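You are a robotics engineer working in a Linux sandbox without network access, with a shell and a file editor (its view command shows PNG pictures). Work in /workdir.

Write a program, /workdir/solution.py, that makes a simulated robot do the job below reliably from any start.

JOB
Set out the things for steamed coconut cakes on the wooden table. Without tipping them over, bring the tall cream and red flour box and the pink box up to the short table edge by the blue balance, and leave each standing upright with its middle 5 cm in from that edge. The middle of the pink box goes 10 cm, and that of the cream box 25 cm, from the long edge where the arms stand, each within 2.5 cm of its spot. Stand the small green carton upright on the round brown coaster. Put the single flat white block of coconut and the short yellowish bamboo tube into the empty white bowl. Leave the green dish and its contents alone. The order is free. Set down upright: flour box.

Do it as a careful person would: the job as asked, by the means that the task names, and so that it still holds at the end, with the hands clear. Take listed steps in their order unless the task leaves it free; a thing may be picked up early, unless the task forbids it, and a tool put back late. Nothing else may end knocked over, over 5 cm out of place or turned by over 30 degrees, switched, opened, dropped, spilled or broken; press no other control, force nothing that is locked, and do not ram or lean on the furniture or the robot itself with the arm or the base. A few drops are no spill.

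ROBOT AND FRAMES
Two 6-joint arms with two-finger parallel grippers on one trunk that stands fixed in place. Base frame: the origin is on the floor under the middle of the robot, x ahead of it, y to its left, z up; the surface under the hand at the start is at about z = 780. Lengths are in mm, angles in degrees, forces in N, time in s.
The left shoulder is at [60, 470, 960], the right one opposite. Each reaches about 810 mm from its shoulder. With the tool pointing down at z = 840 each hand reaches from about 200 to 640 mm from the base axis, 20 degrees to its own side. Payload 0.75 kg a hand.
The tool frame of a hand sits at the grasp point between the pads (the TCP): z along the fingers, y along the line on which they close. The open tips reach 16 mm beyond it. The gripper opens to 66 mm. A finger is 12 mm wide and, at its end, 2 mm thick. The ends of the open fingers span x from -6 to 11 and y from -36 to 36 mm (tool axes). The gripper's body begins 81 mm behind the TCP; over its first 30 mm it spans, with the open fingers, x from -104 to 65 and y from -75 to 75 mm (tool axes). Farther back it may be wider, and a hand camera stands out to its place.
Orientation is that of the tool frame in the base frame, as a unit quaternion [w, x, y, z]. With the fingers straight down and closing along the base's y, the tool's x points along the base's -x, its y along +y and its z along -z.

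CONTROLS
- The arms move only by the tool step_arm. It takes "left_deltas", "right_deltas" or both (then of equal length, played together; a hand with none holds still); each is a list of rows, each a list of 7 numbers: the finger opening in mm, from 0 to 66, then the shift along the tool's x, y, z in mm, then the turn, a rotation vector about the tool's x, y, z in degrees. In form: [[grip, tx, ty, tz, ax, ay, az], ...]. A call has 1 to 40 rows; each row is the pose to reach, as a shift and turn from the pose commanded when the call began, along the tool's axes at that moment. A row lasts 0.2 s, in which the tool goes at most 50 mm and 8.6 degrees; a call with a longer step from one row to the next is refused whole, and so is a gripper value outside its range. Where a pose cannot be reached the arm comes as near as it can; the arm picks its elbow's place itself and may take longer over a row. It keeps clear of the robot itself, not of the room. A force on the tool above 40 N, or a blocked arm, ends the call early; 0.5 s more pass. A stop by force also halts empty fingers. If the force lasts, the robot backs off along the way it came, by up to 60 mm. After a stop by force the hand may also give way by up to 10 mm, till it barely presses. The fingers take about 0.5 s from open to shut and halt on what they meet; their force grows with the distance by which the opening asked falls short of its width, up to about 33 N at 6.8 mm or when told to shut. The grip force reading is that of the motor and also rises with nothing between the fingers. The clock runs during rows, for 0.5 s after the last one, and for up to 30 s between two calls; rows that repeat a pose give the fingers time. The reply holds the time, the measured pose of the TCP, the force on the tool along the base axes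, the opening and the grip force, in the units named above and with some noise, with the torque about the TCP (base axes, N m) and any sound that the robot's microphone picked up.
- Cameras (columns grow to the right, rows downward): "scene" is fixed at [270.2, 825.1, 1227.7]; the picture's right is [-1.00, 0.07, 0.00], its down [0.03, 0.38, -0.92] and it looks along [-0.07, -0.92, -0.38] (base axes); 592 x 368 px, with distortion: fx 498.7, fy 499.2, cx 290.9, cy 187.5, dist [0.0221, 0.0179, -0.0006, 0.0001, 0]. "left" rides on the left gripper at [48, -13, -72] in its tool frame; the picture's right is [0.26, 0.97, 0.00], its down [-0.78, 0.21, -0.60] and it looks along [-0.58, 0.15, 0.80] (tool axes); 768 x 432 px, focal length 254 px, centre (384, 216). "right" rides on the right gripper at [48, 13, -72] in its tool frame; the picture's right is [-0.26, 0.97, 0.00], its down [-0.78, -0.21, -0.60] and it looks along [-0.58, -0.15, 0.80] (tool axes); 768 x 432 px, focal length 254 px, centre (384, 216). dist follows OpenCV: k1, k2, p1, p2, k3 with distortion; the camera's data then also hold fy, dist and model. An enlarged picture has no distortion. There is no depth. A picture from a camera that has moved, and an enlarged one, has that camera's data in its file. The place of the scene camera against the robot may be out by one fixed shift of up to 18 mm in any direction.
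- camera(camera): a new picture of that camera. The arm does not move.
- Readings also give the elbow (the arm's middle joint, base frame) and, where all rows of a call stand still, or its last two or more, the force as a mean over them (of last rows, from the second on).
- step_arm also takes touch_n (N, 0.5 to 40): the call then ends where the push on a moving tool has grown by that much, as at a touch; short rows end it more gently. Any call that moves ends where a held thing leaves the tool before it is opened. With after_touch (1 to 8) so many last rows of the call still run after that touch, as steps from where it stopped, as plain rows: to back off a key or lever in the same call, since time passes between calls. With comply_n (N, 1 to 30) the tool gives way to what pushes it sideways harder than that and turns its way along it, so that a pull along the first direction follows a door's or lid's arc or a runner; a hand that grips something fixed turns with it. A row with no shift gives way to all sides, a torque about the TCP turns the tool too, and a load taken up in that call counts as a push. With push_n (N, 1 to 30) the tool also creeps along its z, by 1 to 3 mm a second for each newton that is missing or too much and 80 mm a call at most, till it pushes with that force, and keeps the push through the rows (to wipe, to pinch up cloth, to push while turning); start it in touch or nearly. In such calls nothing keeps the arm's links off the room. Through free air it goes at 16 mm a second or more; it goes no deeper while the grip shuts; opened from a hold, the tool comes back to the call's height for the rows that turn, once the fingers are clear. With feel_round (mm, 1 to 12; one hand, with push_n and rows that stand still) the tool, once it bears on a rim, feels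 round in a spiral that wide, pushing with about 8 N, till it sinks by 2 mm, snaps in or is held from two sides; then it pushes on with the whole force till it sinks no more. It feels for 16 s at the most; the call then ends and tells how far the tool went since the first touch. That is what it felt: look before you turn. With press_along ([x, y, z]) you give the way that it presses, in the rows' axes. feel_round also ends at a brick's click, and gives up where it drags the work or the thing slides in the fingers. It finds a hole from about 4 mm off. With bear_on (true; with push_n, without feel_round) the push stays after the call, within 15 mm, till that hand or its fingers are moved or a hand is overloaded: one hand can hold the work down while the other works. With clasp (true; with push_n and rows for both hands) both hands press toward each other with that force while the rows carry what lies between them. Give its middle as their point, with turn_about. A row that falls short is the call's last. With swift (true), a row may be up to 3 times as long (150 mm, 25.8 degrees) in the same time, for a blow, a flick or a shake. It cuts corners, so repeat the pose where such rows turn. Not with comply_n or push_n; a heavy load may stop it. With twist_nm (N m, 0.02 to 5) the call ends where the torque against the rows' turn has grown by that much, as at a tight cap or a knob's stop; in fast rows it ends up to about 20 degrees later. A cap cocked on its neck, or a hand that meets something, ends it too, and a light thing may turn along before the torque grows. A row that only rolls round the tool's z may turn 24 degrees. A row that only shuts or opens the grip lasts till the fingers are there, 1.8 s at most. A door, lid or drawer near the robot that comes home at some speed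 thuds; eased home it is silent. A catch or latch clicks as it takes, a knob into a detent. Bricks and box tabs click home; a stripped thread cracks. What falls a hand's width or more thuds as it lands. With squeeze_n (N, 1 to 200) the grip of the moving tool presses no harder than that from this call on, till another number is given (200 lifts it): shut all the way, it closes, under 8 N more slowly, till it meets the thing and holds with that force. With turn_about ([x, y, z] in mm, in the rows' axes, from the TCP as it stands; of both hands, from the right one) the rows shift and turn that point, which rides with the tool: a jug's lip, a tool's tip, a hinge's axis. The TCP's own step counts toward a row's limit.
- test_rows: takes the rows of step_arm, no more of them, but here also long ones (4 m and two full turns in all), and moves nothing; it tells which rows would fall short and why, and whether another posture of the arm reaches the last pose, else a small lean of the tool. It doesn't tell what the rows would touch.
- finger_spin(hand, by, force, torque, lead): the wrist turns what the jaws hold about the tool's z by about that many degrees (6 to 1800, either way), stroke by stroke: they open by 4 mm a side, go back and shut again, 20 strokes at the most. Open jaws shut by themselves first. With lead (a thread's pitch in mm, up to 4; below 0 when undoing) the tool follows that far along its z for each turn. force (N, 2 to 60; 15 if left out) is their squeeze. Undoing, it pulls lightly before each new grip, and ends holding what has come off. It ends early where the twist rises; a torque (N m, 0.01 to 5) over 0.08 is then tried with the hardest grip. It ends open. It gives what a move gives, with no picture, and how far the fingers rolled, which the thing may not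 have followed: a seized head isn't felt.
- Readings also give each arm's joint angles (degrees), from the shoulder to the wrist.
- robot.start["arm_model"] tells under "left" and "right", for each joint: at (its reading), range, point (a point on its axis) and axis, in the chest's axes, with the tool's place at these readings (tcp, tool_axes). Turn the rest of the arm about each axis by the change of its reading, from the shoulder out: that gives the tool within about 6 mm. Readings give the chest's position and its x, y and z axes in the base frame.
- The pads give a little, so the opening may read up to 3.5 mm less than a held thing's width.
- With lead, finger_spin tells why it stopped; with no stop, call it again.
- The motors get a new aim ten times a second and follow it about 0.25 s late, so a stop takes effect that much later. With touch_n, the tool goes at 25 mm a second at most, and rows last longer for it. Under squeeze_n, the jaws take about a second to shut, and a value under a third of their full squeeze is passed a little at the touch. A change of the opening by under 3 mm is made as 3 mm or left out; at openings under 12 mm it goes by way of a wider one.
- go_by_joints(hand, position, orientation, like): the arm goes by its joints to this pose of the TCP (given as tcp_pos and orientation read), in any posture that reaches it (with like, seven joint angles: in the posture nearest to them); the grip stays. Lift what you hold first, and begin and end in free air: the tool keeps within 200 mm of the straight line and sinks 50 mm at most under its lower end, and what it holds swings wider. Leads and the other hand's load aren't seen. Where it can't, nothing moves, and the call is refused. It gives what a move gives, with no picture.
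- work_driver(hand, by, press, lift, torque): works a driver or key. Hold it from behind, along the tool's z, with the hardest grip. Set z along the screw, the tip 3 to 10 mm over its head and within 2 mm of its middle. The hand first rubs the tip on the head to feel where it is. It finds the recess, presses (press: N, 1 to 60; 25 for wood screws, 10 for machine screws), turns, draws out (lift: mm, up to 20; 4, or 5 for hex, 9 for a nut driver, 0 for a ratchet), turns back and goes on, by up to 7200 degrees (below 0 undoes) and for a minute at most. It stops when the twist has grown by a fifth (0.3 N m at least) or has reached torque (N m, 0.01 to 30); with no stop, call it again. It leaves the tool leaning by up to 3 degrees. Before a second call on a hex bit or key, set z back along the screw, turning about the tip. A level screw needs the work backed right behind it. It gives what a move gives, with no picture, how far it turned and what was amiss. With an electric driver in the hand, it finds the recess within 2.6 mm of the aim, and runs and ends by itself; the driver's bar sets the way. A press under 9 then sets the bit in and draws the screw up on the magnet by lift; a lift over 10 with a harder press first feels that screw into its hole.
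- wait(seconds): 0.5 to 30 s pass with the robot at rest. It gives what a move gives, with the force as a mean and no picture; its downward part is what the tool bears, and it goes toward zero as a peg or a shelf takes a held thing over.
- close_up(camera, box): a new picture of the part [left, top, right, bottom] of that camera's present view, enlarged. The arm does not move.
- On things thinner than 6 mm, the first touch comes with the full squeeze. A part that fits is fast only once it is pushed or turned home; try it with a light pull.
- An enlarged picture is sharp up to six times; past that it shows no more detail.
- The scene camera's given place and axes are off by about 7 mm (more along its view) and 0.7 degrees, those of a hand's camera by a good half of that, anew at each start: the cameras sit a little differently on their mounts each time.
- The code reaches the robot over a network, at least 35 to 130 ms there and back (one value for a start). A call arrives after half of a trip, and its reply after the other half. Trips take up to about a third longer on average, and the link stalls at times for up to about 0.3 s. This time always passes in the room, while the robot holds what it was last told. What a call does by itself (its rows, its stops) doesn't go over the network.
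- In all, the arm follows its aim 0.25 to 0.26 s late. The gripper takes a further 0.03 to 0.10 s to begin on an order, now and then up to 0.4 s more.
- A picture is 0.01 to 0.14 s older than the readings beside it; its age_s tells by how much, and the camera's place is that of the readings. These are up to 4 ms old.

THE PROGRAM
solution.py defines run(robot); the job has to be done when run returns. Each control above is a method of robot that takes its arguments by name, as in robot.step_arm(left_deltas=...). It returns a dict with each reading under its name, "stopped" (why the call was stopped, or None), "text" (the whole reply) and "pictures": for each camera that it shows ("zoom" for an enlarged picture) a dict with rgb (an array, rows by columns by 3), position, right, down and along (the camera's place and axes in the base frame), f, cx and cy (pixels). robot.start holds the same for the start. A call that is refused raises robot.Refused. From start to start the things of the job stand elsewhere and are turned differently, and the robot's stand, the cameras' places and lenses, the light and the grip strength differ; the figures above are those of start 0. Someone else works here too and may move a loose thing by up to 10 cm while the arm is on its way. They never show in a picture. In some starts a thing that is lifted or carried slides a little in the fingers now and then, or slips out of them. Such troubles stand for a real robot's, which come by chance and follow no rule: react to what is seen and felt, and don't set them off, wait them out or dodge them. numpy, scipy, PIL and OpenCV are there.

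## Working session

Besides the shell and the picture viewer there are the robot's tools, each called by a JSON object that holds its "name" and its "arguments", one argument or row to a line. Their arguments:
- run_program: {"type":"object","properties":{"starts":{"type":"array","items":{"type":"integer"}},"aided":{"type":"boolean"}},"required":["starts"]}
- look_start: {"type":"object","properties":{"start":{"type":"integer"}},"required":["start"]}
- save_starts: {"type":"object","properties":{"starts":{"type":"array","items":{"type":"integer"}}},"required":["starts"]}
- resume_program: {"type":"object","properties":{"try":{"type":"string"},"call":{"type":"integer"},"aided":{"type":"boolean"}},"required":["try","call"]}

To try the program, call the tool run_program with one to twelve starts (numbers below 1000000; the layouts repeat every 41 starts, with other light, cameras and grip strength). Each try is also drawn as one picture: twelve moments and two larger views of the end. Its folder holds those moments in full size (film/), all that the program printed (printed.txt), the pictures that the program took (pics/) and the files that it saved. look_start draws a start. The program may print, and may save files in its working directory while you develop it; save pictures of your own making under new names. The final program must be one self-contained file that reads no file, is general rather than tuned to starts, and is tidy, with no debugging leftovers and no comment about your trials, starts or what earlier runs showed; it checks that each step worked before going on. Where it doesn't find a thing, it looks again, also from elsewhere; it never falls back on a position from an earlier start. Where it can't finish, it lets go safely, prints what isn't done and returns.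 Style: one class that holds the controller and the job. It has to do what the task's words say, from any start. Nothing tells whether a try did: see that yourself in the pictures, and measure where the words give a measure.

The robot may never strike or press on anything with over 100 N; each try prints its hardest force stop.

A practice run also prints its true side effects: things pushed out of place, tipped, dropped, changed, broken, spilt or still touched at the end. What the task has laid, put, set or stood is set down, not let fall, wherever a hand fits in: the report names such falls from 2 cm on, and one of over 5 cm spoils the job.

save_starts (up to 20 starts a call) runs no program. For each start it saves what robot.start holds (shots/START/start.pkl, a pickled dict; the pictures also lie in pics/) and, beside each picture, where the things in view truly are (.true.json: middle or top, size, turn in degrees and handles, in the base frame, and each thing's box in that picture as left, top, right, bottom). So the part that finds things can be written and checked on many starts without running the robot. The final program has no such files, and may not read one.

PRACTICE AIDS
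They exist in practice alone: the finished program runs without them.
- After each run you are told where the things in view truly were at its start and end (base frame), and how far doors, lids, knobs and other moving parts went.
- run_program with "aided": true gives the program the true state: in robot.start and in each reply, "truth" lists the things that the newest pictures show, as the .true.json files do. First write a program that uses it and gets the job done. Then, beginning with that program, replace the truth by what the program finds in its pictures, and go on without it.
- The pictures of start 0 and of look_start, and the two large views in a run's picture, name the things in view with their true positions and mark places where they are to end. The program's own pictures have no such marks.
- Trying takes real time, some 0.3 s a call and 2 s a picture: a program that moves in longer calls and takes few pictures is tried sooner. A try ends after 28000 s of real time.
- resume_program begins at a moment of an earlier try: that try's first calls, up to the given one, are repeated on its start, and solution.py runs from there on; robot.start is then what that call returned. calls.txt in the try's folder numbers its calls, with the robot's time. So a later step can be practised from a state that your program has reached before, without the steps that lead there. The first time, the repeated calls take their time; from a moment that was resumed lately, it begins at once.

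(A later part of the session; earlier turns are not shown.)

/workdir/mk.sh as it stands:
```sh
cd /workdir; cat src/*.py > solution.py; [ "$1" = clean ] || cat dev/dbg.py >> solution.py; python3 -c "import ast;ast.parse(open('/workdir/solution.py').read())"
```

```bash
cd /workdir && cat src/c_see.py
```

```text
# ---------------------------------------------------------------- the job

# Standard deviations for the filter.
ARM_DOUBT = np.array([0.8, 0.7, 0.7, 3, 3, 3, 7, 5, 4, 1, 1, 1])  # joint offsets, shift of the foot, turn of the tool
TIP_DOUBT = 4.0                                                   # what these add up to at the fingertips
VIEW_DOUBT = np.array([1.2, 1.2, 1.2, 0.3, 0.3, 0.3])             # what they leave open in one picture
RESTING = np.array([6, 6, 0.3, 0.2, 0.2, 6])                      # a thing just found on a level support

FRICTION = np.array([0.15, 0.25, 0.38, 0.1, 0.22, 0.1])           # how far each joint trails its command
SHOULDER_FRICTION, SHOULDER_SAG = 0.0019, 0.0035                  # and the shoulder, for each mm of reach
SURVEY = {'left': [(350, 80, 1100, -35, 15), (250, 70, 1110, -15, -2), (300, 270, 1130, -15, 22),
                   (230, 340, 1120, 0, -3)],
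          'right': [(340, -130, 1110, 15, 20), (250, -130, 1120, 15, -2), (340, -320, 1140, 15, 20),
                    (230, -360, 1130, 5, -6)]}
CARRY = 24.0                                                      # things travel this far above the table
RISE = {'carton': CARRY + 6, 'coconut': 95, 'tube': 80}           # and end their way this far above their goal
SKIRTS = {'coconut': 18, 'tube': 8}                               # room below them, should they swing or slide
MARGINS = 2, -3                                                   # round the hand's model, as a rule and at need
PINCHES = (36, 0), (22, 0), (30, 8)                               # how far below the top and short of the middle
BOX_SPOTS = {'pink box': (100, 50), 'flour box': (250, 50)}       # from the table's corner
BASES = {'pink box': 'table', 'flour box': 'table', 'carton': 'coaster', 'coconut': 'bowl', 'tube': 'bowl'}
SQUEEZE = {'pink box': 14, 'flour box': 16, 'carton': 14, 'coconut': 11, 'tube': 11}   # in N; card buckles under more


class CakeTable:
    """Controller and job. A step that fails raises RuntimeError, and the job plans anew from what it sees."""

    def __init__(self, robot):
        self.robot = robot
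        self.random = np.random.default_rng(0)
        self.things = {}
        self.fallen = set()
        self.slots = {name: slice(24 + 6 * i, 30 + 6 * i) for i, name in enumerate(KINDS)}
        self.state = np.zeros(24 + 6 * len(KINDS))
        self.prior = self.state.copy()
        self.covariance = np.diag(np.r_[ARM_DOUBT, ARM_DOUBT, np.tile(RESTING, len(KINDS))] ** 2)
        self.false_alarms = dict.fromkeys(KINDS, 0)
        self.placings = dict.fromkeys(BASES, 0)
        self.detours = dict.fromkeys(BASES, 0)
        self.regrips = dict.fromkeys(BASES, 0)
        self.misses = {name: {'left': 0, 'right': 0} for name in BASES}
        self.least_margin = MARGINS[0]
        self.arms = [self.new_arm('left', 0), self.new_arm('right', 12)]

    def new_arm(self, name, slot):
        start = self.robot.start
        model = start['arm_model'][name]
        points = np.array(model['point'] + [model['tcp']]) + start['chest position']
        arm = Record(name=name, slot=slice(slot, slot + 12), shoulder=points[1], drift=np.zeros(6), held=None,
                     links=norm(np.diff(points[1::2], axis=0)), residual=np.zeros(6), grip=OPEN, wood=None, way_out=0,
                     home=np.array(SURVEY[name][-1], float))
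        self.read(arm, start)
        arm.command, arm.bias = arm.joints, -self.lag(arm, arm.joints)
        place, axes = forward(arm, arm.joints)
        picture = start['pictures'][name]
        arm.mount = arm.stated_mount = ((picture['position'] - place) @ axes,
                                        axes.T @ np.transpose([picture[k] for k in ('right', 'down', 'along')]))
        slopes = self.tool_slopes(arm, arm.joints)[:3] / TIP_DOUBT
        self.covariance[arm.slot, arm.slot] = np.linalg.inv(np.diag(ARM_DOUBT ** -2) + slopes.T @ slopes)
        return arm

    def read(self, arm, reply):
        w, x, y, z = reply[arm.name + '_orientation']
        axes = Rotation.from_quat([x, y, z, w]).as_matrix()
        arm.joints = inverse(arm, np.array(reply[arm.name + '_tcp_pos']), axes)[0]
        arm.opening, arm.push = reply[arm.name + '_gripper_width'], reply[arm.name + '_force'][2]

    # ------------------------------------------------------------ estimates

    def tool(self, arm, joints, residual=np.zeros(6), change=0):
        """Where the tool truly is at these joint readings."""
        error = self.state[arm.slot] + change
        place, axes = forward(arm, joints + error[..., :6])
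        return place + error[..., 6:9] + residual[:3], turned(residual[3:]) @ axes @ turned(error[..., 9:])

    def tool_slopes(self, arm, joints):
        """How the tool shifts and turns with each of the arm's errors."""
        places, axes = self.tool(arm, joints, change=np.r_[np.zeros((1, 12)), np.eye(12) / 100])
        return np.c_[places[1:] - places[0], turn_of(axes[1:] @ axes[0].T)].T * 100

    def joints_for(self, arm, poses):
        """The joint readings at which the tool truly has these poses, with the places of elbow and wrist."""
        error, (place, axes) = self.state[arm.slot], frames(poses)
        joints, elbow, wrist = inverse(arm, place - error[6:9] - arm.residual[:3],
                                       turned(-arm.residual[3:]) @ axes @ turned(-error[9:]))
        return joints - error[:6], elbow, wrist

    def pose(self, arm):
        pose = pose_of(*self.tool(arm, arm.joints, arm.residual))
        pose[3] = arm.joints[0] + wrapped(pose[3] - arm.joints[0])
        return pose

    def where(self, name):
        """The middle and the axes of a thing."""
        for arm in self.arms:
            if arm.held and arm.held.name == name:
                place, axes = self.tool(arm, arm.joints, arm.residual)
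                return place + axes @ arm.held.place, axes @ arm.held.axes
        thing, change = self.things[name], self.state[self.slots[name]]
        return thing.place + change[:3], turned(change[3:]) @ thing.axes

    def enter(self, name, place, axes):
        """Start the estimate of a thing afresh."""
        slot = self.slots[name]
        self.fallen.discard(name)
        self.things[name] = Record(place=np.array(place, float), axes=axes, lost=False,
                                   in_bowl=self.over_base(name, place, 'bowl', 65))
        self.state[slot] = self.prior[slot] = self.covariance[slot] = self.covariance[:, slot] = 0
        self.covariance[slot, slot] = np.diag(RESTING ** 2)

    def known(self, name):
        return name in self.things and not self.things[name].lost

    def settled(self):
        """The things that stand free at a known place."""
        held = [arm.held.name for arm in self.arms if arm.held]
        return [name for name, thing in self.things.items() if not (thing.lost or thing.in_bowl or name in held)]

    def over_base(self, name, places, base, radius):
        """Whether the thing belongs on or in this base and would be over it at these places."""
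        belongs = BASES.get(name) == base and base in self.things
        return belongs and norm((places - self.where(base)[0])[..., :2]) < radius

    def support(self, name, places):
        """The height of what a thing would stand on at these places."""
        floor = BOWL_FLOOR + sum(KINDS['coconut'].size[2] for other, thing in self.things.items()
                                 if thing.in_bowl and other != name)
        return (TABLE_Z + KINDS['coaster'].size[2] * self.over_base(name, places, 'coaster', 42)
                + floor * self.over_base(name, places, 'bowl', 45))

    # ------------------------------------------------------------ seeing

    def aim(self, view):
        """Put a view's camera where the present estimate has it."""
        view.tool, axes = self.tool(view.arm, view.joints, view.error)
        view.eye, view.axes = view.tool + axes @ view.arm.mount[0], axes @ view.arm.mount[1]
        return axes

    def mask_fingers(self, view):
        axes = self.aim(view)
        view.own = np.min([depth_map(view, finger.whole, view.tool + axes[:, 1] * side * view.arm.opening / 2, axes)
                           for side, finger in FINGERS.items()], 0)

    def snap(self, arm):
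        """A new picture, with the parts of it that the fingers hide."""
        self.read(arm, self.robot.wait(seconds=0.5))
        view = prepared(self.robot.camera(camera=arm.name)['pictures'][arm.name])
        view.arm, view.joints, view.error, view.lines, view.depths = arm, arm.joints, np.zeros(6), None, {}
        self.mask_fingers(view)
        if arm.wood is not None:
            view.colours = colours(view, arm.wood)
        arm.view = view
        return view

    def cover(self, view, name):
        """The depth map of all that may hide this thing."""
        maps, inside = [view.own], name in self.fallen or name in self.things and self.things[name].in_bowl
        for other, thing in self.things.items():
            if other not in (name, 'table') and not thing.lost:
                (place, axes), hollow = self.where(other), inside and other == 'bowl'
                key = other, hollow
                if key not in view.depths or norm(view.depths[key][0] - place + view.eye) > 2:
                    view.depths[key] = place - view.eye, depth_map(view, KINDS[other].coarse, place, axes, hollow)
                maps.append(view.depths[key][1])
        return np.min(maps, 0)

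    def adjust(self, views, blurs, final=False):
        """Fit arms and things to the edges in the views. A final fit becomes the prior of later ones."""
        count = len(self.state)
        total = information = np.diag(np.r_[np.ones(count), np.tile(VIEW_DOUBT, len(views))] ** -2)
        information[:count, :count] = np.linalg.inv(self.covariance)
        for blur in blurs:
            terms = [(np.zeros((1, len(information))), [0], [1], [0])]
            for i, view in enumerate(views):
                self.aim(view)
                moves = np.zeros((6, len(information)))
                moves[:, view.arm.slot] = self.tool_slopes(view.arm, view.joints)
                moves[:, count + 6 * i:count + 6 * i + 6] = np.eye(6)
                if view.lines:
                    normals = view.lines[0] @ view.axes.T
                    nearest = np.eye(3)[abs(normals).argmin(1)]
                    terms.append((np.cross(normals, nearest) @ moves[3:], -np.degrees((normals * nearest).sum(1)),
                                  np.full(len(normals), 0.35 + 0.1 * blur), view.lines[1] / 4))
                for name in self.settled():
                    place, axes = self.where(name)
                    line = outline(view, KINDS[name].fine, place, axes, self.cover(view, name))
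                    if line.weight.any():
                        points, gradient, *rest = edge_terms(view, line, blur)
                        slopes = -np.c_[gradient, np.radians(np.cross(points - view.tool, gradient))] @ moves
                        slopes[:, self.slots[name]] = np.c_[gradient, np.radians(np.cross(points - place, gradient))]
                        terms.append((slopes, *rest))
            pull = np.r_[self.prior - self.state, -np.ravel([view.error for view in views])]
            step, total = robust_step(*map(np.concatenate, zip(*terms)), information, pull)
            self.state += step[:count]
            for view, change in zip(views, step[count:].reshape(-1, 6)):
                view.error += change
                self.aim(view)
        if final:
            self.prior, self.covariance = self.state.copy(), np.linalg.inv(total)[:count, :count]

    def agreement(self, views, name, place, axes, tinted=True):
        """How much of a thing at this place the views would show in all, and how well they agree with it."""
        shown, fit = np.array([likeness(view, KINDS[name], KINDS[name].fine, place, axes, self.cover(view, name),
                                        1.2, tinted) for view in views]).T
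        return shown.sum(), shown @ fit / shown.sum()

    def region(self, name):
        """A grid of the places where a thing may be."""
        low, high = {'table': ((100, -650), (400, -150)), 'steamer': ((550, -450), (950, 250))}.get(
            name, ((180, -520), (780, 600)))
        if name in self.things:
            low, high = self.where(name)[0][:2] + [[-130], [135]]
        return grid(np.arange(low[0], high[0], 10), np.arange(low[1], high[1], 10), [TABLE_Z])

    def search(self, views, name, axes, nearby=False):
        """The score, place and axes with which a thing in this posture agrees best with the views."""
        kind, places, half = KINDS[name], self.region(name), half_height(name, axes)
        covers, spins = [self.cover(view, name) for view in views], not looks_round(name, axes)

        def scores(places, yaw, slack):
            places[:, 2] = self.support(name, places) + half
            return sum(shown * (fit - 0.3) for shown, fit in (
                likeness(view, kind, kind.coarse, places, turned(UP * yaw) @ axes, cover, slack)
                for view, cover in zip(views, covers)))

        def refined(place, yaw, step):
            near = place + grid(*[np.arange(-3, 4) * step] * 2, [0])
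            yaws = yaw + np.arange(-2, 3) * 1.5 * step if spins else [0]
            score = np.array([scores(near, yaw, 0.4 + 0.6 * step) for yaw in yaws])
            turn, spot = np.unravel_index(score.argmax(), score.shape)
            return score.max(), near[spot], yaws[turn]

        if nearby:
            found = [refined(self.where(name)[0], 0, 2)]
        else:
            if kind.colour not in (None, 'wood'):
                votes = sum(colour_votes(view, kind, places, axes, cover) for view, cover in zip(views, covers))
                places = places[np.argsort(-votes)[:300 if spins else 1500]]
            yaws = np.arange(0, 180, 15) if spins else [0]
            score, found = np.array([scores(places, yaw, 5) for yaw in yaws]), []
            for _ in range(4):
                turn, spot = np.unravel_index(score.argmax(), score.shape)
                found.append(refined(places[spot], yaws[turn], 3))
                score[:, norm(places - places[spot]) < 15] = -np.inf
        score, place, yaw = refined(*max(found, key=lambda entry: entry[0])[1:], 0.8)
        return score, place, turned(UP * yaw) @ axes

    def shows_tube_in_bowl(self, view):
        """Whether yellow shows in the bowl's mouth. So the tube is found there however it leans."""
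        seen = (self.where('bowl')[0] + BOWL_MOUTH - view.eye) @ view.axes
        yellow = view.colours['yellow'][indices(view, pixels(view, seen))]
        return (yellow & self.in_sight(view, seen, self.cover(view, 'tube') + 6)).mean() > 0.03

    def enter_in_bowl(self, name):
        self.enter(name, self.goal(name, STANDING)[0], STANDING)

    def find(self, views, name, least=0.52):
        """Enter a thing where the views show it, if they do. One that has fallen may be lying."""
        former, fallen = self.things.get(name), name in self.fallen
        if name == 'tube' and (former or fallen) and self.known('bowl') and any(map(self.shows_tube_in_bowl, views)):
            self.enter_in_bowl(name)
            return True
        postures = POSTURES[name] if fallen else [former.axes if former else STANDING]
        _, place, axes = max((self.search(views, name, axes) for axes in postures), key=lambda entry: entry[0])
        if fallen and former and abs(axes[2, 2]) < 0.5 and axes[:, 2] @ (place - former.place) < 0:
            axes = turned(180 * UP) @ axes      # its top points away from where it stood
        shown, fit = self.agreement(views, name, place, axes, not (former and self.over_base(name, place, 'bowl', 45)))
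        if shown > min(0.9, 0.2 + 0.25 * len(views)) and fit > least:
            self.enter(name, place, axes)
            return True
        return False

    def calibrate(self, arm, views):
        """The camera's mount, a first estimate of the arm's error from the room's square lines, and wood's tint."""
        arm.mount = camera_mount(self.robot.start['pictures'][arm.name], views, *arm.stated_mount, arm.opening)
        turns = grid(*[np.arange(-10, 10.5, 1.0)] * 3)
        score, axes = 0, turned(turns).astype(np.float32)
        for view in views:
            self.mask_fingers(view)
            view.lines = straight_lines(view)
            normals = (view.lines[0] @ arm.mount[1].T).astype(np.float32)
            miss = abs((self.aim(view).astype(np.float32) @ axes) @ normals.T).min(1)
            score = score + np.exp(-0.5 * (miss / 0.018) ** 2) @ view.lines[1]
        self.state[arm.slot][9:] = turns[(score * np.exp(-(turns ** 2).sum(1) / 800)).argmax()]
        tints = np.vstack([view.tint[::CELL, ::CELL][view.own == FAR] for view in views])
        arm.wood = np.median(tints[(tints[:, 0] > 0.15) & (tints[:, 1] < -0.25)], 0)
        for view in views:
            view.colours = colours(view, arm.wood)

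    def map_table(self, views):
        for arm in self.arms:
            self.calibrate(arm, [view for view in views if view.arm is arm])
        self.adjust(views, (8, 8, 5, 3, 2))
        for least in (0.52, 0.4, 0.52):
            for name in KINDS:
                if name not in self.things and self.find(views, name, least):
                    self.adjust(views, (3, 1.5))
            for name in self.settled():
                if self.agreement(views, name, *self.where(name))[1] < 0.52:
                    del self.things[name]
        self.adjust(views, (1.5, 0.8, 0.5, 0.5), final=True)

    def recheck(self, view, name, wanted):
        """Seek a thing that a view does not show well at its place: first close by, then farther off."""
        shown, fit = self.agreement([view], name, *self.where(name), tinted=False)
        if shown > 0.25 and fit < wanted:
            _, place, axes = self.search([view], name, self.where(name)[1], nearby=True)
            better = self.agreement([view], name, place, axes, tinted=False)[1]
            if better > max(0.6, fit + 0.12):
                self.enter(name, place, axes)
            if better < 0.75 and not self.find([view], name, max(0.55, better + 0.15)):
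                self.things[name].lost = better < 0.45 and shown > 0.25 * (1 + self.false_alarms[name])

    def recheck_hold(self, view):
        """Fit the held thing anew, as it may have slid down or swung a little between the pads."""
        held, tool_axes = view.arm.held, self.aim(view)
        kind, across = KINDS[held.name], tool_axes[:, 1]
        place, axes = tool_axes @ held.place, tool_axes @ held.axes
        before = likeness(view, kind, kind.fine, view.tool + place, axes, view.own, 1.5, False)[1]
        for step, heights in ((2.5, np.arange(-16, 1)), (1, np.arange(-2, 3))) if before < 0.9 else ():
            shifts = grid((-2, 0, 2), (-1.5, 0, 1.5), step * heights) @ [np.cross(across, UP), across, UP]
            options = []
            for swing in np.arange(-3, 4) * step:
                places, swung = turned(across * swing) @ place + shifts, turned(across * swing) @ axes
                shown, fit = likeness(view, kind, kind.fine, view.tool + places, swung, view.own, 0.6 * step, False)
                score = shown * (fit - 0.3) - (abs(swing) + norm(shifts * [1, 1, 0.1])) / 200
                options.append((score.max(), places[score.argmax()], swung))
            _, place, axes = max(options, key=lambda option: option[0])
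        after = likeness(view, kind, kind.fine, view.tool + place, axes, view.own, 1.5, False)[1]
        if after > max(0.55, before + (0.35 if held.name == 'coconut' else 0.1)):
            view.arm.held = self.hold(held, place @ tool_axes, tool_axes.T @ axes)

    def look(self, arm, watch=None):
        """Take a picture and bring the estimates up to date. Tells which things are not where they were."""
        view = self.snap(arm)
        standing = [name for name in self.settled() if name not in FIXED]
        before = {name: self.where(name) for name in standing}
        if arm.held:
            before[arm.held.name] = self.where(arm.held.name)
            self.recheck_hold(view)
        if watch in standing:
            slot = self.slots[watch]
            self.covariance[slot, slot] += np.diag((RESTING * [0.4, 0.4, 0, 0, 0, 0.4]) ** 2)
        self.adjust([view], (2.5, 1.5))
        complete = all(map(self.known, self.things))    # a lost thing may be hiding others
        for name in standing:
            if complete or name == watch:
                self.recheck(view, name, 0.85 if name == watch else 0.6)
        self.adjust([view], (2, 1, 0.5, 0.5), final=True)
        arm.residual = view.error
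        moved = [name for name, (place, axes) in before.items() if self.things[name].lost
                 or norm(self.where(name)[0] - place) > (8 if name in BASES else 12)
                 or not looks_round(name, axes) and abs(self.where(name)[1][:, 1] @ axes[:, 1]) < 0.985]
        for thing in self.things.values():
            thing.lost |= thing.in_bowl and 'bowl' in moved
        return moved

    def viewpoint(self, arm, places, worth):
        """The pose from which a hand sees the most of these places past its fingers, and how much that is."""
        reach = 480 if 'steamer' in self.things else 370
        poses = self.random.uniform((220, -480, 1040, -70, -10), (reach, 480, 1150, 70, 40), (500, 5))
        poses = poses[self.strain(arm, poses, OPEN)[0] < 1]
        tool, axes = frames(poses)
        seen = (places - (tool + axes @ arm.mount[0])[:, None]) @ (axes @ arm.mount[1])
        gain = (self.in_sight(arm.view, seen, arm.view.own) * np.minimum(1, 400 / norm(seen)) ** 2) @ worth
        return gain.max(), poses[gain.argmax()]

    @staticmethod
    def in_sight(view, seen, cover):
        spots = pixels(view, seen)
        row, column = indices(view, spots)
        return ((spots > 15) & (spots < view.limit - 15)).all(-1) & (cover[row // CELL, column // CELL] > seen[..., 2])

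    def unseen(self, views, name, places):
        """For each place, a worth that shrinks with each view that has shown it."""
        return 0.25 ** sum((self.in_sight(view, (places - view.eye) @ view.axes, self.cover(view, name))
                            for view in views), np.zeros(len(places)))

    def look_at(self, places, worth):
        """Take a picture from where either hand sees these places best."""
        _, pose, arm = max(((*self.viewpoint(arm, places, worth), arm) for arm in self.arms), key=lambda v: v[0])
        self.make_way(arm)
        self.move(arm, pose)
        self.look(arm)
        return arm.view

    def look_for(self, name, views=()):
        """Look from one place after another, at what has been seen least, till the thing turns up."""
        views, places = list(views), self.region(name)[::7] + UP * KINDS[name].size[2] / 2
        former = self.where(name)[0] if name in self.things else None
        for _ in range(4):
            views.append(self.look_at(places, self.unseen(views, name, places)))
            if self.find(views, name):
                self.false_alarms[name] += former is not None and norm(self.where(name)[0] - former) < 8
                return True
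        return False
```

```bash
cd /workdir && cat dev/t_plan.py && cat dev/dbg.py && cat dev/ev.sh && nproc
```

```text
import sys; sys.path.insert(0,'dev')
from h import *
import builtins
S=load(sorted(glob.glob('src/*.py'))); S.camera_mount=lambda v,o:(v.eye,v.axes)
S.print=lambda *a:'All is' in a[0] or builtins.print('   ',*a)
class Fake(S.CakeTable):
    def survey(self):
        T=truth(self.st); x0,y0=T['table'][0][:2]; b=T['bowl'][0]
        for n,(p,y) in T.items(): self.enter(n,p,S.turned(S.UP*y*(not S.KINDS[n].round)))
        for a in self.arms: self.follow(a,[a.home])
    def look(self,arm,watch=None): self.looks+=1; arm.view=None; return []
    def send(self,arm,cmds,**k):
        P,R=S.forward(arm,np.r_[[arm.command],cmds]); assert len(cmds)<=34
        arm.command=cmds[-1]; arm.joints=cmds[-1]-self.lag(arm,cmds[-1])-arm.bias; self.t+=len(cmds)*.2+.5
        arm.opening=arm.grip or self.w
        if arm.held and arm.held.name in('pink box','flour box','carton'): self.top=max(self.top,P[:,2].max()-self.z0)
    def search(self,v,n,*a,**k): return 0,*self.where(n)
    def agreement(self,*a,**k): return 1,1
    def inspect(self): pass
    def trace(self,n): pass
    def look_for(self,*a): return False
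    def lower(self,arm,put): self.drive(arm,self.spaced([self.pose(arm),put],10))
    def pick(self,way):
        self.w=way.width; self.top=0; self.z0=way.grasp[2]; super().pick(way)
    def place(self,way):
        super().place(way); m=min(self.strain(way.arm,np.array([way.put]),way.width+14,(way.name,))[1])
        self.log+=f' | {way.name[:4]}{"" if way.base else "*"} {way.arm.name[0]} t{way.grasp[4]:.0f} c{way.cost:.0f}'+(' wide' if way.width>50 and way.name=='carton' else '')+(f' h{self.top:.0f}' if self.top>35 else '')+(f' m{m:.0f}' if m<8 else '')
def one(st):
    t0=time.time(); c=Fake(S.Record(start=pickle.load(open(f'shots/{st}/start.pkl','rb')))); c.st=st; c.log=''; c.t=c.looks=0
    c.work(); print(st,f'{time.time()-t0:.0f}s sim{c.t:.0f} L{c.looks}',c.log,[n for n in S.BASES if not c.is_done(n)] or '',flush=True)
if __name__=='__main__':
    from multiprocessing import Pool
    Pool(2).map(one,[int(a) for a in sys.argv[1:]] or range(41),1)


# ================= development logging
import time as _time, traceback as _tb, pickle as _pickle
np.set_printoptions(precision=1, suppress=True, linewidth=200)
_TN={'flour box':'rice flour box','pink box':'jelly powder box','carton':'coconut milk carton','bowl':'egg bowl','dish':'tempeh dish','tray':'dumpling tray','tube':'bamboo tube','coconut':'coconut piece','coaster':'coaster'}
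import os as _os
_PICK = int.from_bytes(_os.urandom(4), 'little')
SABOTAGE = []
class _Spy:
    def __init__(s, r):
        s.r, s.start, s.Refused, s.clock, s.n, s.truth, s.last = r, r.start, r.Refused, 0, 0, {}, r.start
        s.f = open('log.txt', 'w'); s.tape = []; s.fresh = set()
    def log(s, *a):
        print(f'[{s.n} {s.clock:.0f}]', *a, file=s.f, flush=True)
    def __getattr__(s, k):
        def call(**kw):
            s.n += 1
            out = getattr(s.r, k)(**kw)
            s.clock = out.get('clock', s.clock)
            s.tape.append((k, kw, {a: (b if a != 'pictures' else {c: {e: f for e, f in d.items() if e != 'rgb'} for c, d in b.items()}) for a, b in out.items()}))
            if k != 'camera': s.last = out
            if k == 'camera' and out.get('truth'):
                t = out['truth']; t = t.get('things', t) if isinstance(t, dict) else t
                s.fresh = set()
                for e in t:
                    if isinstance(e, dict) and 'centre' in e: s.truth[e['name']] = e; s.fresh.add(e['name'])
            if out.get('stopped'): s.log('STOP', out['stopped'])
            for line in out.get('text', '').split('\n'):
                if 'sound' in line.lower() or 'thud' in line: s.log('TEXT', line[:200])
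            return out
        return call
class _Dbg(CakeTable):
    pics = 0
    def err(self, n):
        e = self.robot.truth.get(_TN.get(n))
        if not e or _TN[n] not in self.robot.fresh: return ''
        p, a = self.where(n)
        return f"err{p - e['centre']}" + ('' if KINDS[n].round else f"/{wrapped(np.degrees(np.arctan2(a[1, 0], a[0, 0])) - e['yaw'], 180):.0f}") + (f" TILT{e['tilt']}" if e.get('tilt') else '')
    def draw(self, v):
        im = (cv2.cvtColor(v.lab, cv2.COLOR_Lab2BGR) * 255).astype(np.uint8)
        for n in self.things:
            l = outline(v, KINDS[n].fine, *self.where(n), self.cover(v, n)); h = edge_hits(v, l, 1.2 + .8 * l.scale)
            for u, w, k in zip(l.spots, l.weight, h):
                if w > 0: cv2.circle(im, tuple(np.rint(u).astype(int).tolist()), 1, (255, 255, 0) if k > .5 else (0, 0, 255), -1)
        cv2.putText(im, str(v.n), (5, 25), 0, .8, (0, 255, 255), 2)
        cv2.imwrite(f'o{v.n:03d}.jpg', im)
    def snap(self, arm):
        v = super().snap(arm); v.n = self.robot.n; return v
    def map_table(self, views):
        super().map_table(views)
        self.robot.fresh = set(self.robot.truth)
        for n in self.things: self.robot.log('  map', n, self.where(n)[0], self.err(n), np.round(self.agreement(views, n, *self.where(n)), 2).tolist())
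        for v in views: self.draw(v)
    def look(self, arm, watch=None):
        out = super().look(arm, watch); v = arm.view; self.draw(v)
        fits = {n: self.agreement([v], n, *self.where(n), tinted=False) for n in self.things if n not in FIXED}
        held = arm.held and arm.held.name
        self.robot.log('  look', arm.name[0], self.pose(arm), 'res', arm.residual, '|', watch, self.err(watch) if watch in self.things else '',
                       f'| held {self.err(held)} w{arm.opening:.1f}' if held else '', '|', ' '.join(f'{n[:4]}{s:.1f}:{f:.2f}' for n, (s, f) in fits.items() if s > .15 and (f < .7 or n == watch)), 'MOVED ' + str(out) if out else '')
        return out
    def recheck_hold(self, view):
        h = view.arm.held; super().recheck_hold(view); g = view.arm.held
        if g is not h: self.robot.log('  HOLD', h.name, g.place - h.place, turn_of(g.axes @ h.axes.T))
    def agreement(self, views, name, *a, **k):
        out = super().agreement(views, name, *a, **k)
        if name in self.things and self.things[name].in_bowl and _tb.extract_stack()[-2].name == 'place': self.robot.log('  inbowl', name, np.round(out, 2).tolist())
        return out
    def look_for(self, name, *a):
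        self.robot.log('LOOKFOR', name); out = super().look_for(name, *a); self.robot.log('  ->', out, out and self.where(name)[0], out and self.err(name)); return out
    dropped = False
    def drive(self, arm, poses):
        mode = SABOTAGE and SABOTAGE[_PICK % len(SABOTAGE)]
        if mode and not self.dropped and arm.held and arm.held.name == mode[0]:
            poses = np.atleast_2d(poses); b = self.where(BASES[mode[0]])[0]
            if mode[0] in ('tube', 'coconut'):
                poses = self.spaced([self.pose(arm), *poses], 8)
                hit = np.flatnonzero((norm(poses[:, :2] - b[:2]) < mode[1]) & (poses[:, 2] > 850 + 50 * (mode[0] == 'tube')))
            else: hit = [0] if self.pose(arm)[2] > 880 else []
            if len(hit):
                self.dropped = True; super().drive(arm, poses[:hit[0] + 1][::-2][::-1])
                if mode[0] not in ('tube', 'coconut'): self.follow(arm, [self.pose(arm) + [0, 0, 12, 0, mode[1]]], 15)
                self.robot.log('SABOTAGE', mode, self.pose(arm))
                self.robot.step_arm(**{arm.name + '_deltas': [[66, 0, 0, 0, 0, 0, 0]] * 4 + [[0, 0, 0, 0, 0, 0, 0]] * 4})
                return super().drive(arm, self.pose(arm))
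        return super().drive(arm, poses)
    def pick(self, way):
        self.robot.log('PICK', way.name, way.arm.name, way.grasp, '->', way.put, way.base, f'w{way.width} c{way.cost:.0f}'); super().pick(way)
    def set_grip(self, arm, opening, **o):
        super().set_grip(arm, opening, **o); self.robot.log('  grip', opening, '->', arm.opening, self.robot.last[arm.name + '_gripper_force'], self.pose(arm))
    def lower(self, arm, put):
        try: super().lower(arm, put)
        finally: self.robot.log('  lowered', self.pose(arm) - put, self.robot.last[arm.name + '_force'])
def run(robot):
    global print
    spy = _Spy(robot); import builtins; _pickle.dump(robot.start, open('start.pkl', 'wb'))
    def print(*a, **k):
        if 'file' in k: return builtins.print(*a, **k)
        spy.log('PRINT', *a); builtins.print(*a)
    try:
        c = _Dbg(spy); c.work()
        spy.log('END', {n: c.where(n)[0].round().tolist() for n in c.things}, f'cpu {_time.process_time():.0f}')
    except Exception:
        spy.log('CRASH', _tb.format_exc()); raise
    finally:
        _pickle.dump(spy.tape, open('tape.pkl', 'wb'))
for d in "$@"; do echo "${d#runs/}: $(grep -h -E 'SABO|HOLD|MOVED|LOOKFOR|STOP|PRINT T|PRINT N|CRASH|TEXT|PICK.* None |-> False' $d/log.txt | sed -E 's/^\[([0-9]+) [0-9]+\].*(SABO[^)]*|HOLD [a-z ]+\[[^]]*\]|MOVED.*|LOOKFOR.*|STOP.{40}|PRINT.*|CRASH|TEXT.*|PICK [a-z]+|-> False).*/\1 \2/; s/ +/ /g' | tr '\n' ';' | cut -c1-600) $(grep -h inbowl $d/log.txt | sed -E 's/.*, ([0-9.]+)\]/\1/' | tr '\n' ' ')"; done
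2
```

```bash
cd /workdir && sh mk.sh && (timeout 560 python3 dev/t_plan.py > /tmp/plan.txt 2>&1; cat /tmp/plan.txt)
```

```text
0 14s sim103 L39  | pink r t-5 c2 h39 | flou r t25 c6 h43 | cart r t0 c2 h44 | coco l t0 c11 | tube l t5 c6 
1 15s sim90 L33  | pink r t10 c0 | flou r t0 c4 h37 | cart r t15 c2 h41 | coco r t-10 c20 m5 | tube r t5 c5 
2 15s sim100 L38  | pink r t0 c0 | flou r t5 c4 h43 | cart r t5 c14 wide h48 | coco r t15 c12 | tube r t10 c5 
3 15s sim108 L42  | pink r t0 c0 | flou r t15 c5 h43 | cart r t50 c9 h52 | coco l t5 c12 | tube l t10 c5 
4 16s sim101 L40  | pink r t0 c0 | flou r t0 c5 h41 | cart r t0 c5 h45 | coco r t5 c11 | tube r t10 c5 
5 20s sim117 L45  | pink r t15 c1 | flou r t0 c5 | cart r t0 c2 h41 | coco l t-20 c21 | tube r t10 c5 
6 14s sim109 L43  | pink r t5 c2 h36 | flou r t0 c4 h38 | cart r t15 c4 h42 | coco l t-10 c13 | tube l t10 c6 
7 14s sim100 L38  | pink r t0 c1 | flou r t10 c5 h42 | cart r t35 c5 h51 | coco l t0 c10 | tube l t0 c5 
8 16s sim103 L41  | pink r t15 c1 | flou r t5 c5 h44 | cart r t45 c8 h43 | coco r t15 c21 m4 | tube r t0 c6 
9 19s sim95 L35  | pink r t10 c3 | flou r t0 c4 h35 | cart r t0 c4 h46 | coco r t15 c14 | tube r t15 c6 
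10 12s sim105 L40  | pink r t0 c1 | flou r t5 c5 h43 | cart r t10 c2 h47 | coco l t0 c12 | tube l t10 c6 
11 11s sim104 L39  | pink r t15 c1 | flou r t5 c5 h40 | cart r t35 c5 h43 | coco l t15 c12 | tube l t20 c6 
12 18s sim116 L44  | pink r t0 c1 h35 | flou r t0 c5 h41 | cart r t55 c19 wide h45 | coco l t15 c16 | tube r t15 c6 
13 12s sim101 L37  | pink r t0 c1 | flou r t0 c4 h41 | cart r t20 c7 wide h50 | coco l t10 c10 | tube l t10 c6 
15 15s sim110 L42  | pink r t0 c0 | flou r t20 c5 h42 | coco l t15 c11 | tube l t15 c8 | cart r t40 c23 wide h45 
14 18s sim100 L37  | pink r t15 c1 | flou r t0 c5 h42 | cart r t15 c6 wide h50 | coco l t15 c12 | tube l t20 c6 
16 18s sim104 L39  | pink r t0 c1 | flou r t20 c6 h41 | cart r t35 c8 wide h47 | coco l t-10 c10 | tube l t10 c6 
17 20s sim104 L39  | pink r t0 c1 | flou r t5 c5 h43 | cart r t30 c4 h43 | coco l t10 c13 | tube l t10 c5 
18 13s sim106 L42  | pink r t0 c1 | flou r t15 c6 h43 | cart l t40 c6 h50 | coco l t5 c10 | tube l t-5 c5 
19 13s sim103 L39  | pink r t25 c5 | flou r t0 c5 h37 | cart l t25 c3 h52 | coco l t0 c10 | tube l t10 c6 
21 13s sim101 L37  | pink r t0 c1 | flou r t10 c5 h44 | cart r t50 c10 h50 | coco l t-5 c11 | tube l t-5 c6 
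20 17s sim108 L44  | pink r t25 c1 | flou r t0 c4 h44 | cart r t0 c20 h67 | coco r t10 c21 m5 | tube r t10 c6 
22 13s sim113 L44  | pink r t30 c4 h39 | flou r t30 c7 h48 | cart r t30 c3 h50 | coco l t0 c12 | tube l t10 c6 
23 12s sim103 L37  | pink r t0 c1 | flou r t5 c5 h41 | cart r t45 c10 wide h52 | coco l t0 c10 | tube l t0 c5 
24 13s sim104 L40  | pink r t0 c1 | flou r t0 c5 h40 | cart r t40 c5 h49 | coco l t10 c17 | tube l t5 c6 
25 14s sim107 L41  | pink r t0 c2 h39 | flou r t10 c5 h42 | cart l t35 c8 wide h54 | coco l t5 c11 | tube l t0 c5 
27 13s sim107 L42  | pink r t0 c1 | flou r t30 c8 h47 | cart l t25 c3 h47 | coco l t0 c12 | tube l t0 c5 
26 20s sim91 L32  | pink r t15 c4 | flou r t0 c4 | cart r t-10 c3 h40 | coco r t5 c35 m5 | tube r t5 c5 
28 14s sim106 L41  | pink r t20 c2 | flou r t15 c5 h39 | cart l t45 c7 h47 | coco l t10 c11 | tube l t0 c5 
29 13s sim106 L41  | pink r t0 c2 h37 | flou r t0 c5 h38 | cart l t45 c6 h52 | coco l t-5 c10 | tube l t-5 c5 
30 18s sim107 L42  | pink r t0 c1 | flou r t35 c8 h41 | cart r t40 c12 wide h45 | coco l t10 c15 | tube l t5 c6 
31 13s sim106 L40  | pink r t10 c1 | flou r t0 c4 h40 | cart r t45 c8 h56 | coco l t15 c21 m4 | tube l t10 c6 
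33 14s sim106 L37  | pink r t0 c1 | flou r t0 c4 h42 | cart r t15 c4 h47 | coco l t20 c27 m2 | tube r t20 c6 
32 17s sim101 L38  | pink r t5 c1 | flou r t0 c4 h37 | cart r t45 c11 wide h51 | coco l t10 c10 | tube l t10 c5 
35 18s sim103 L40  | pink r t0 c1 | flou r t5 c5 h40 | cart r t30 c7 wide h44 | coco l t10 c10 | tube l t15 c6 
34 24s sim149 L59  | pink r t10 c1 | flou r t0 c4 h38 | coco l t15 c17 | tube l t10 c6 | flou* r t0 c6 h35 | cart r t40 c26 wide h44 | flou r t0 c6 
36 14s sim98 L36  | pink r t10 c1 | flou r t0 c4 h39 | cart r t5 c2 h44 | coco l t0 c10 | tube l t5 c5 
37 14s sim104 L39  | pink r t10 c2 h36 | flou r t0 c4 h38 | cart r t40 c6 h53 | coco l t0 c10 | tube l t5 c6 
38 13s sim107 L41  | pink r t10 c1 | flou r t25 c6 h40 | cart r t25 c3 h50 | coco l t0 c11 | tube l t0 c5 
39 17s sim99 L35  | pink r t15 c2 | flou r t0 c5 | cart r t30 c4 h48 | coco l t5 c10 | tube l t5 c5 
40 17s sim109 L42  | pink r t10 c1 | flou r t0 c4 h37 | cart r t45 c11 wide h47 | coco l t10 c13 | tube l t10 c6 
```

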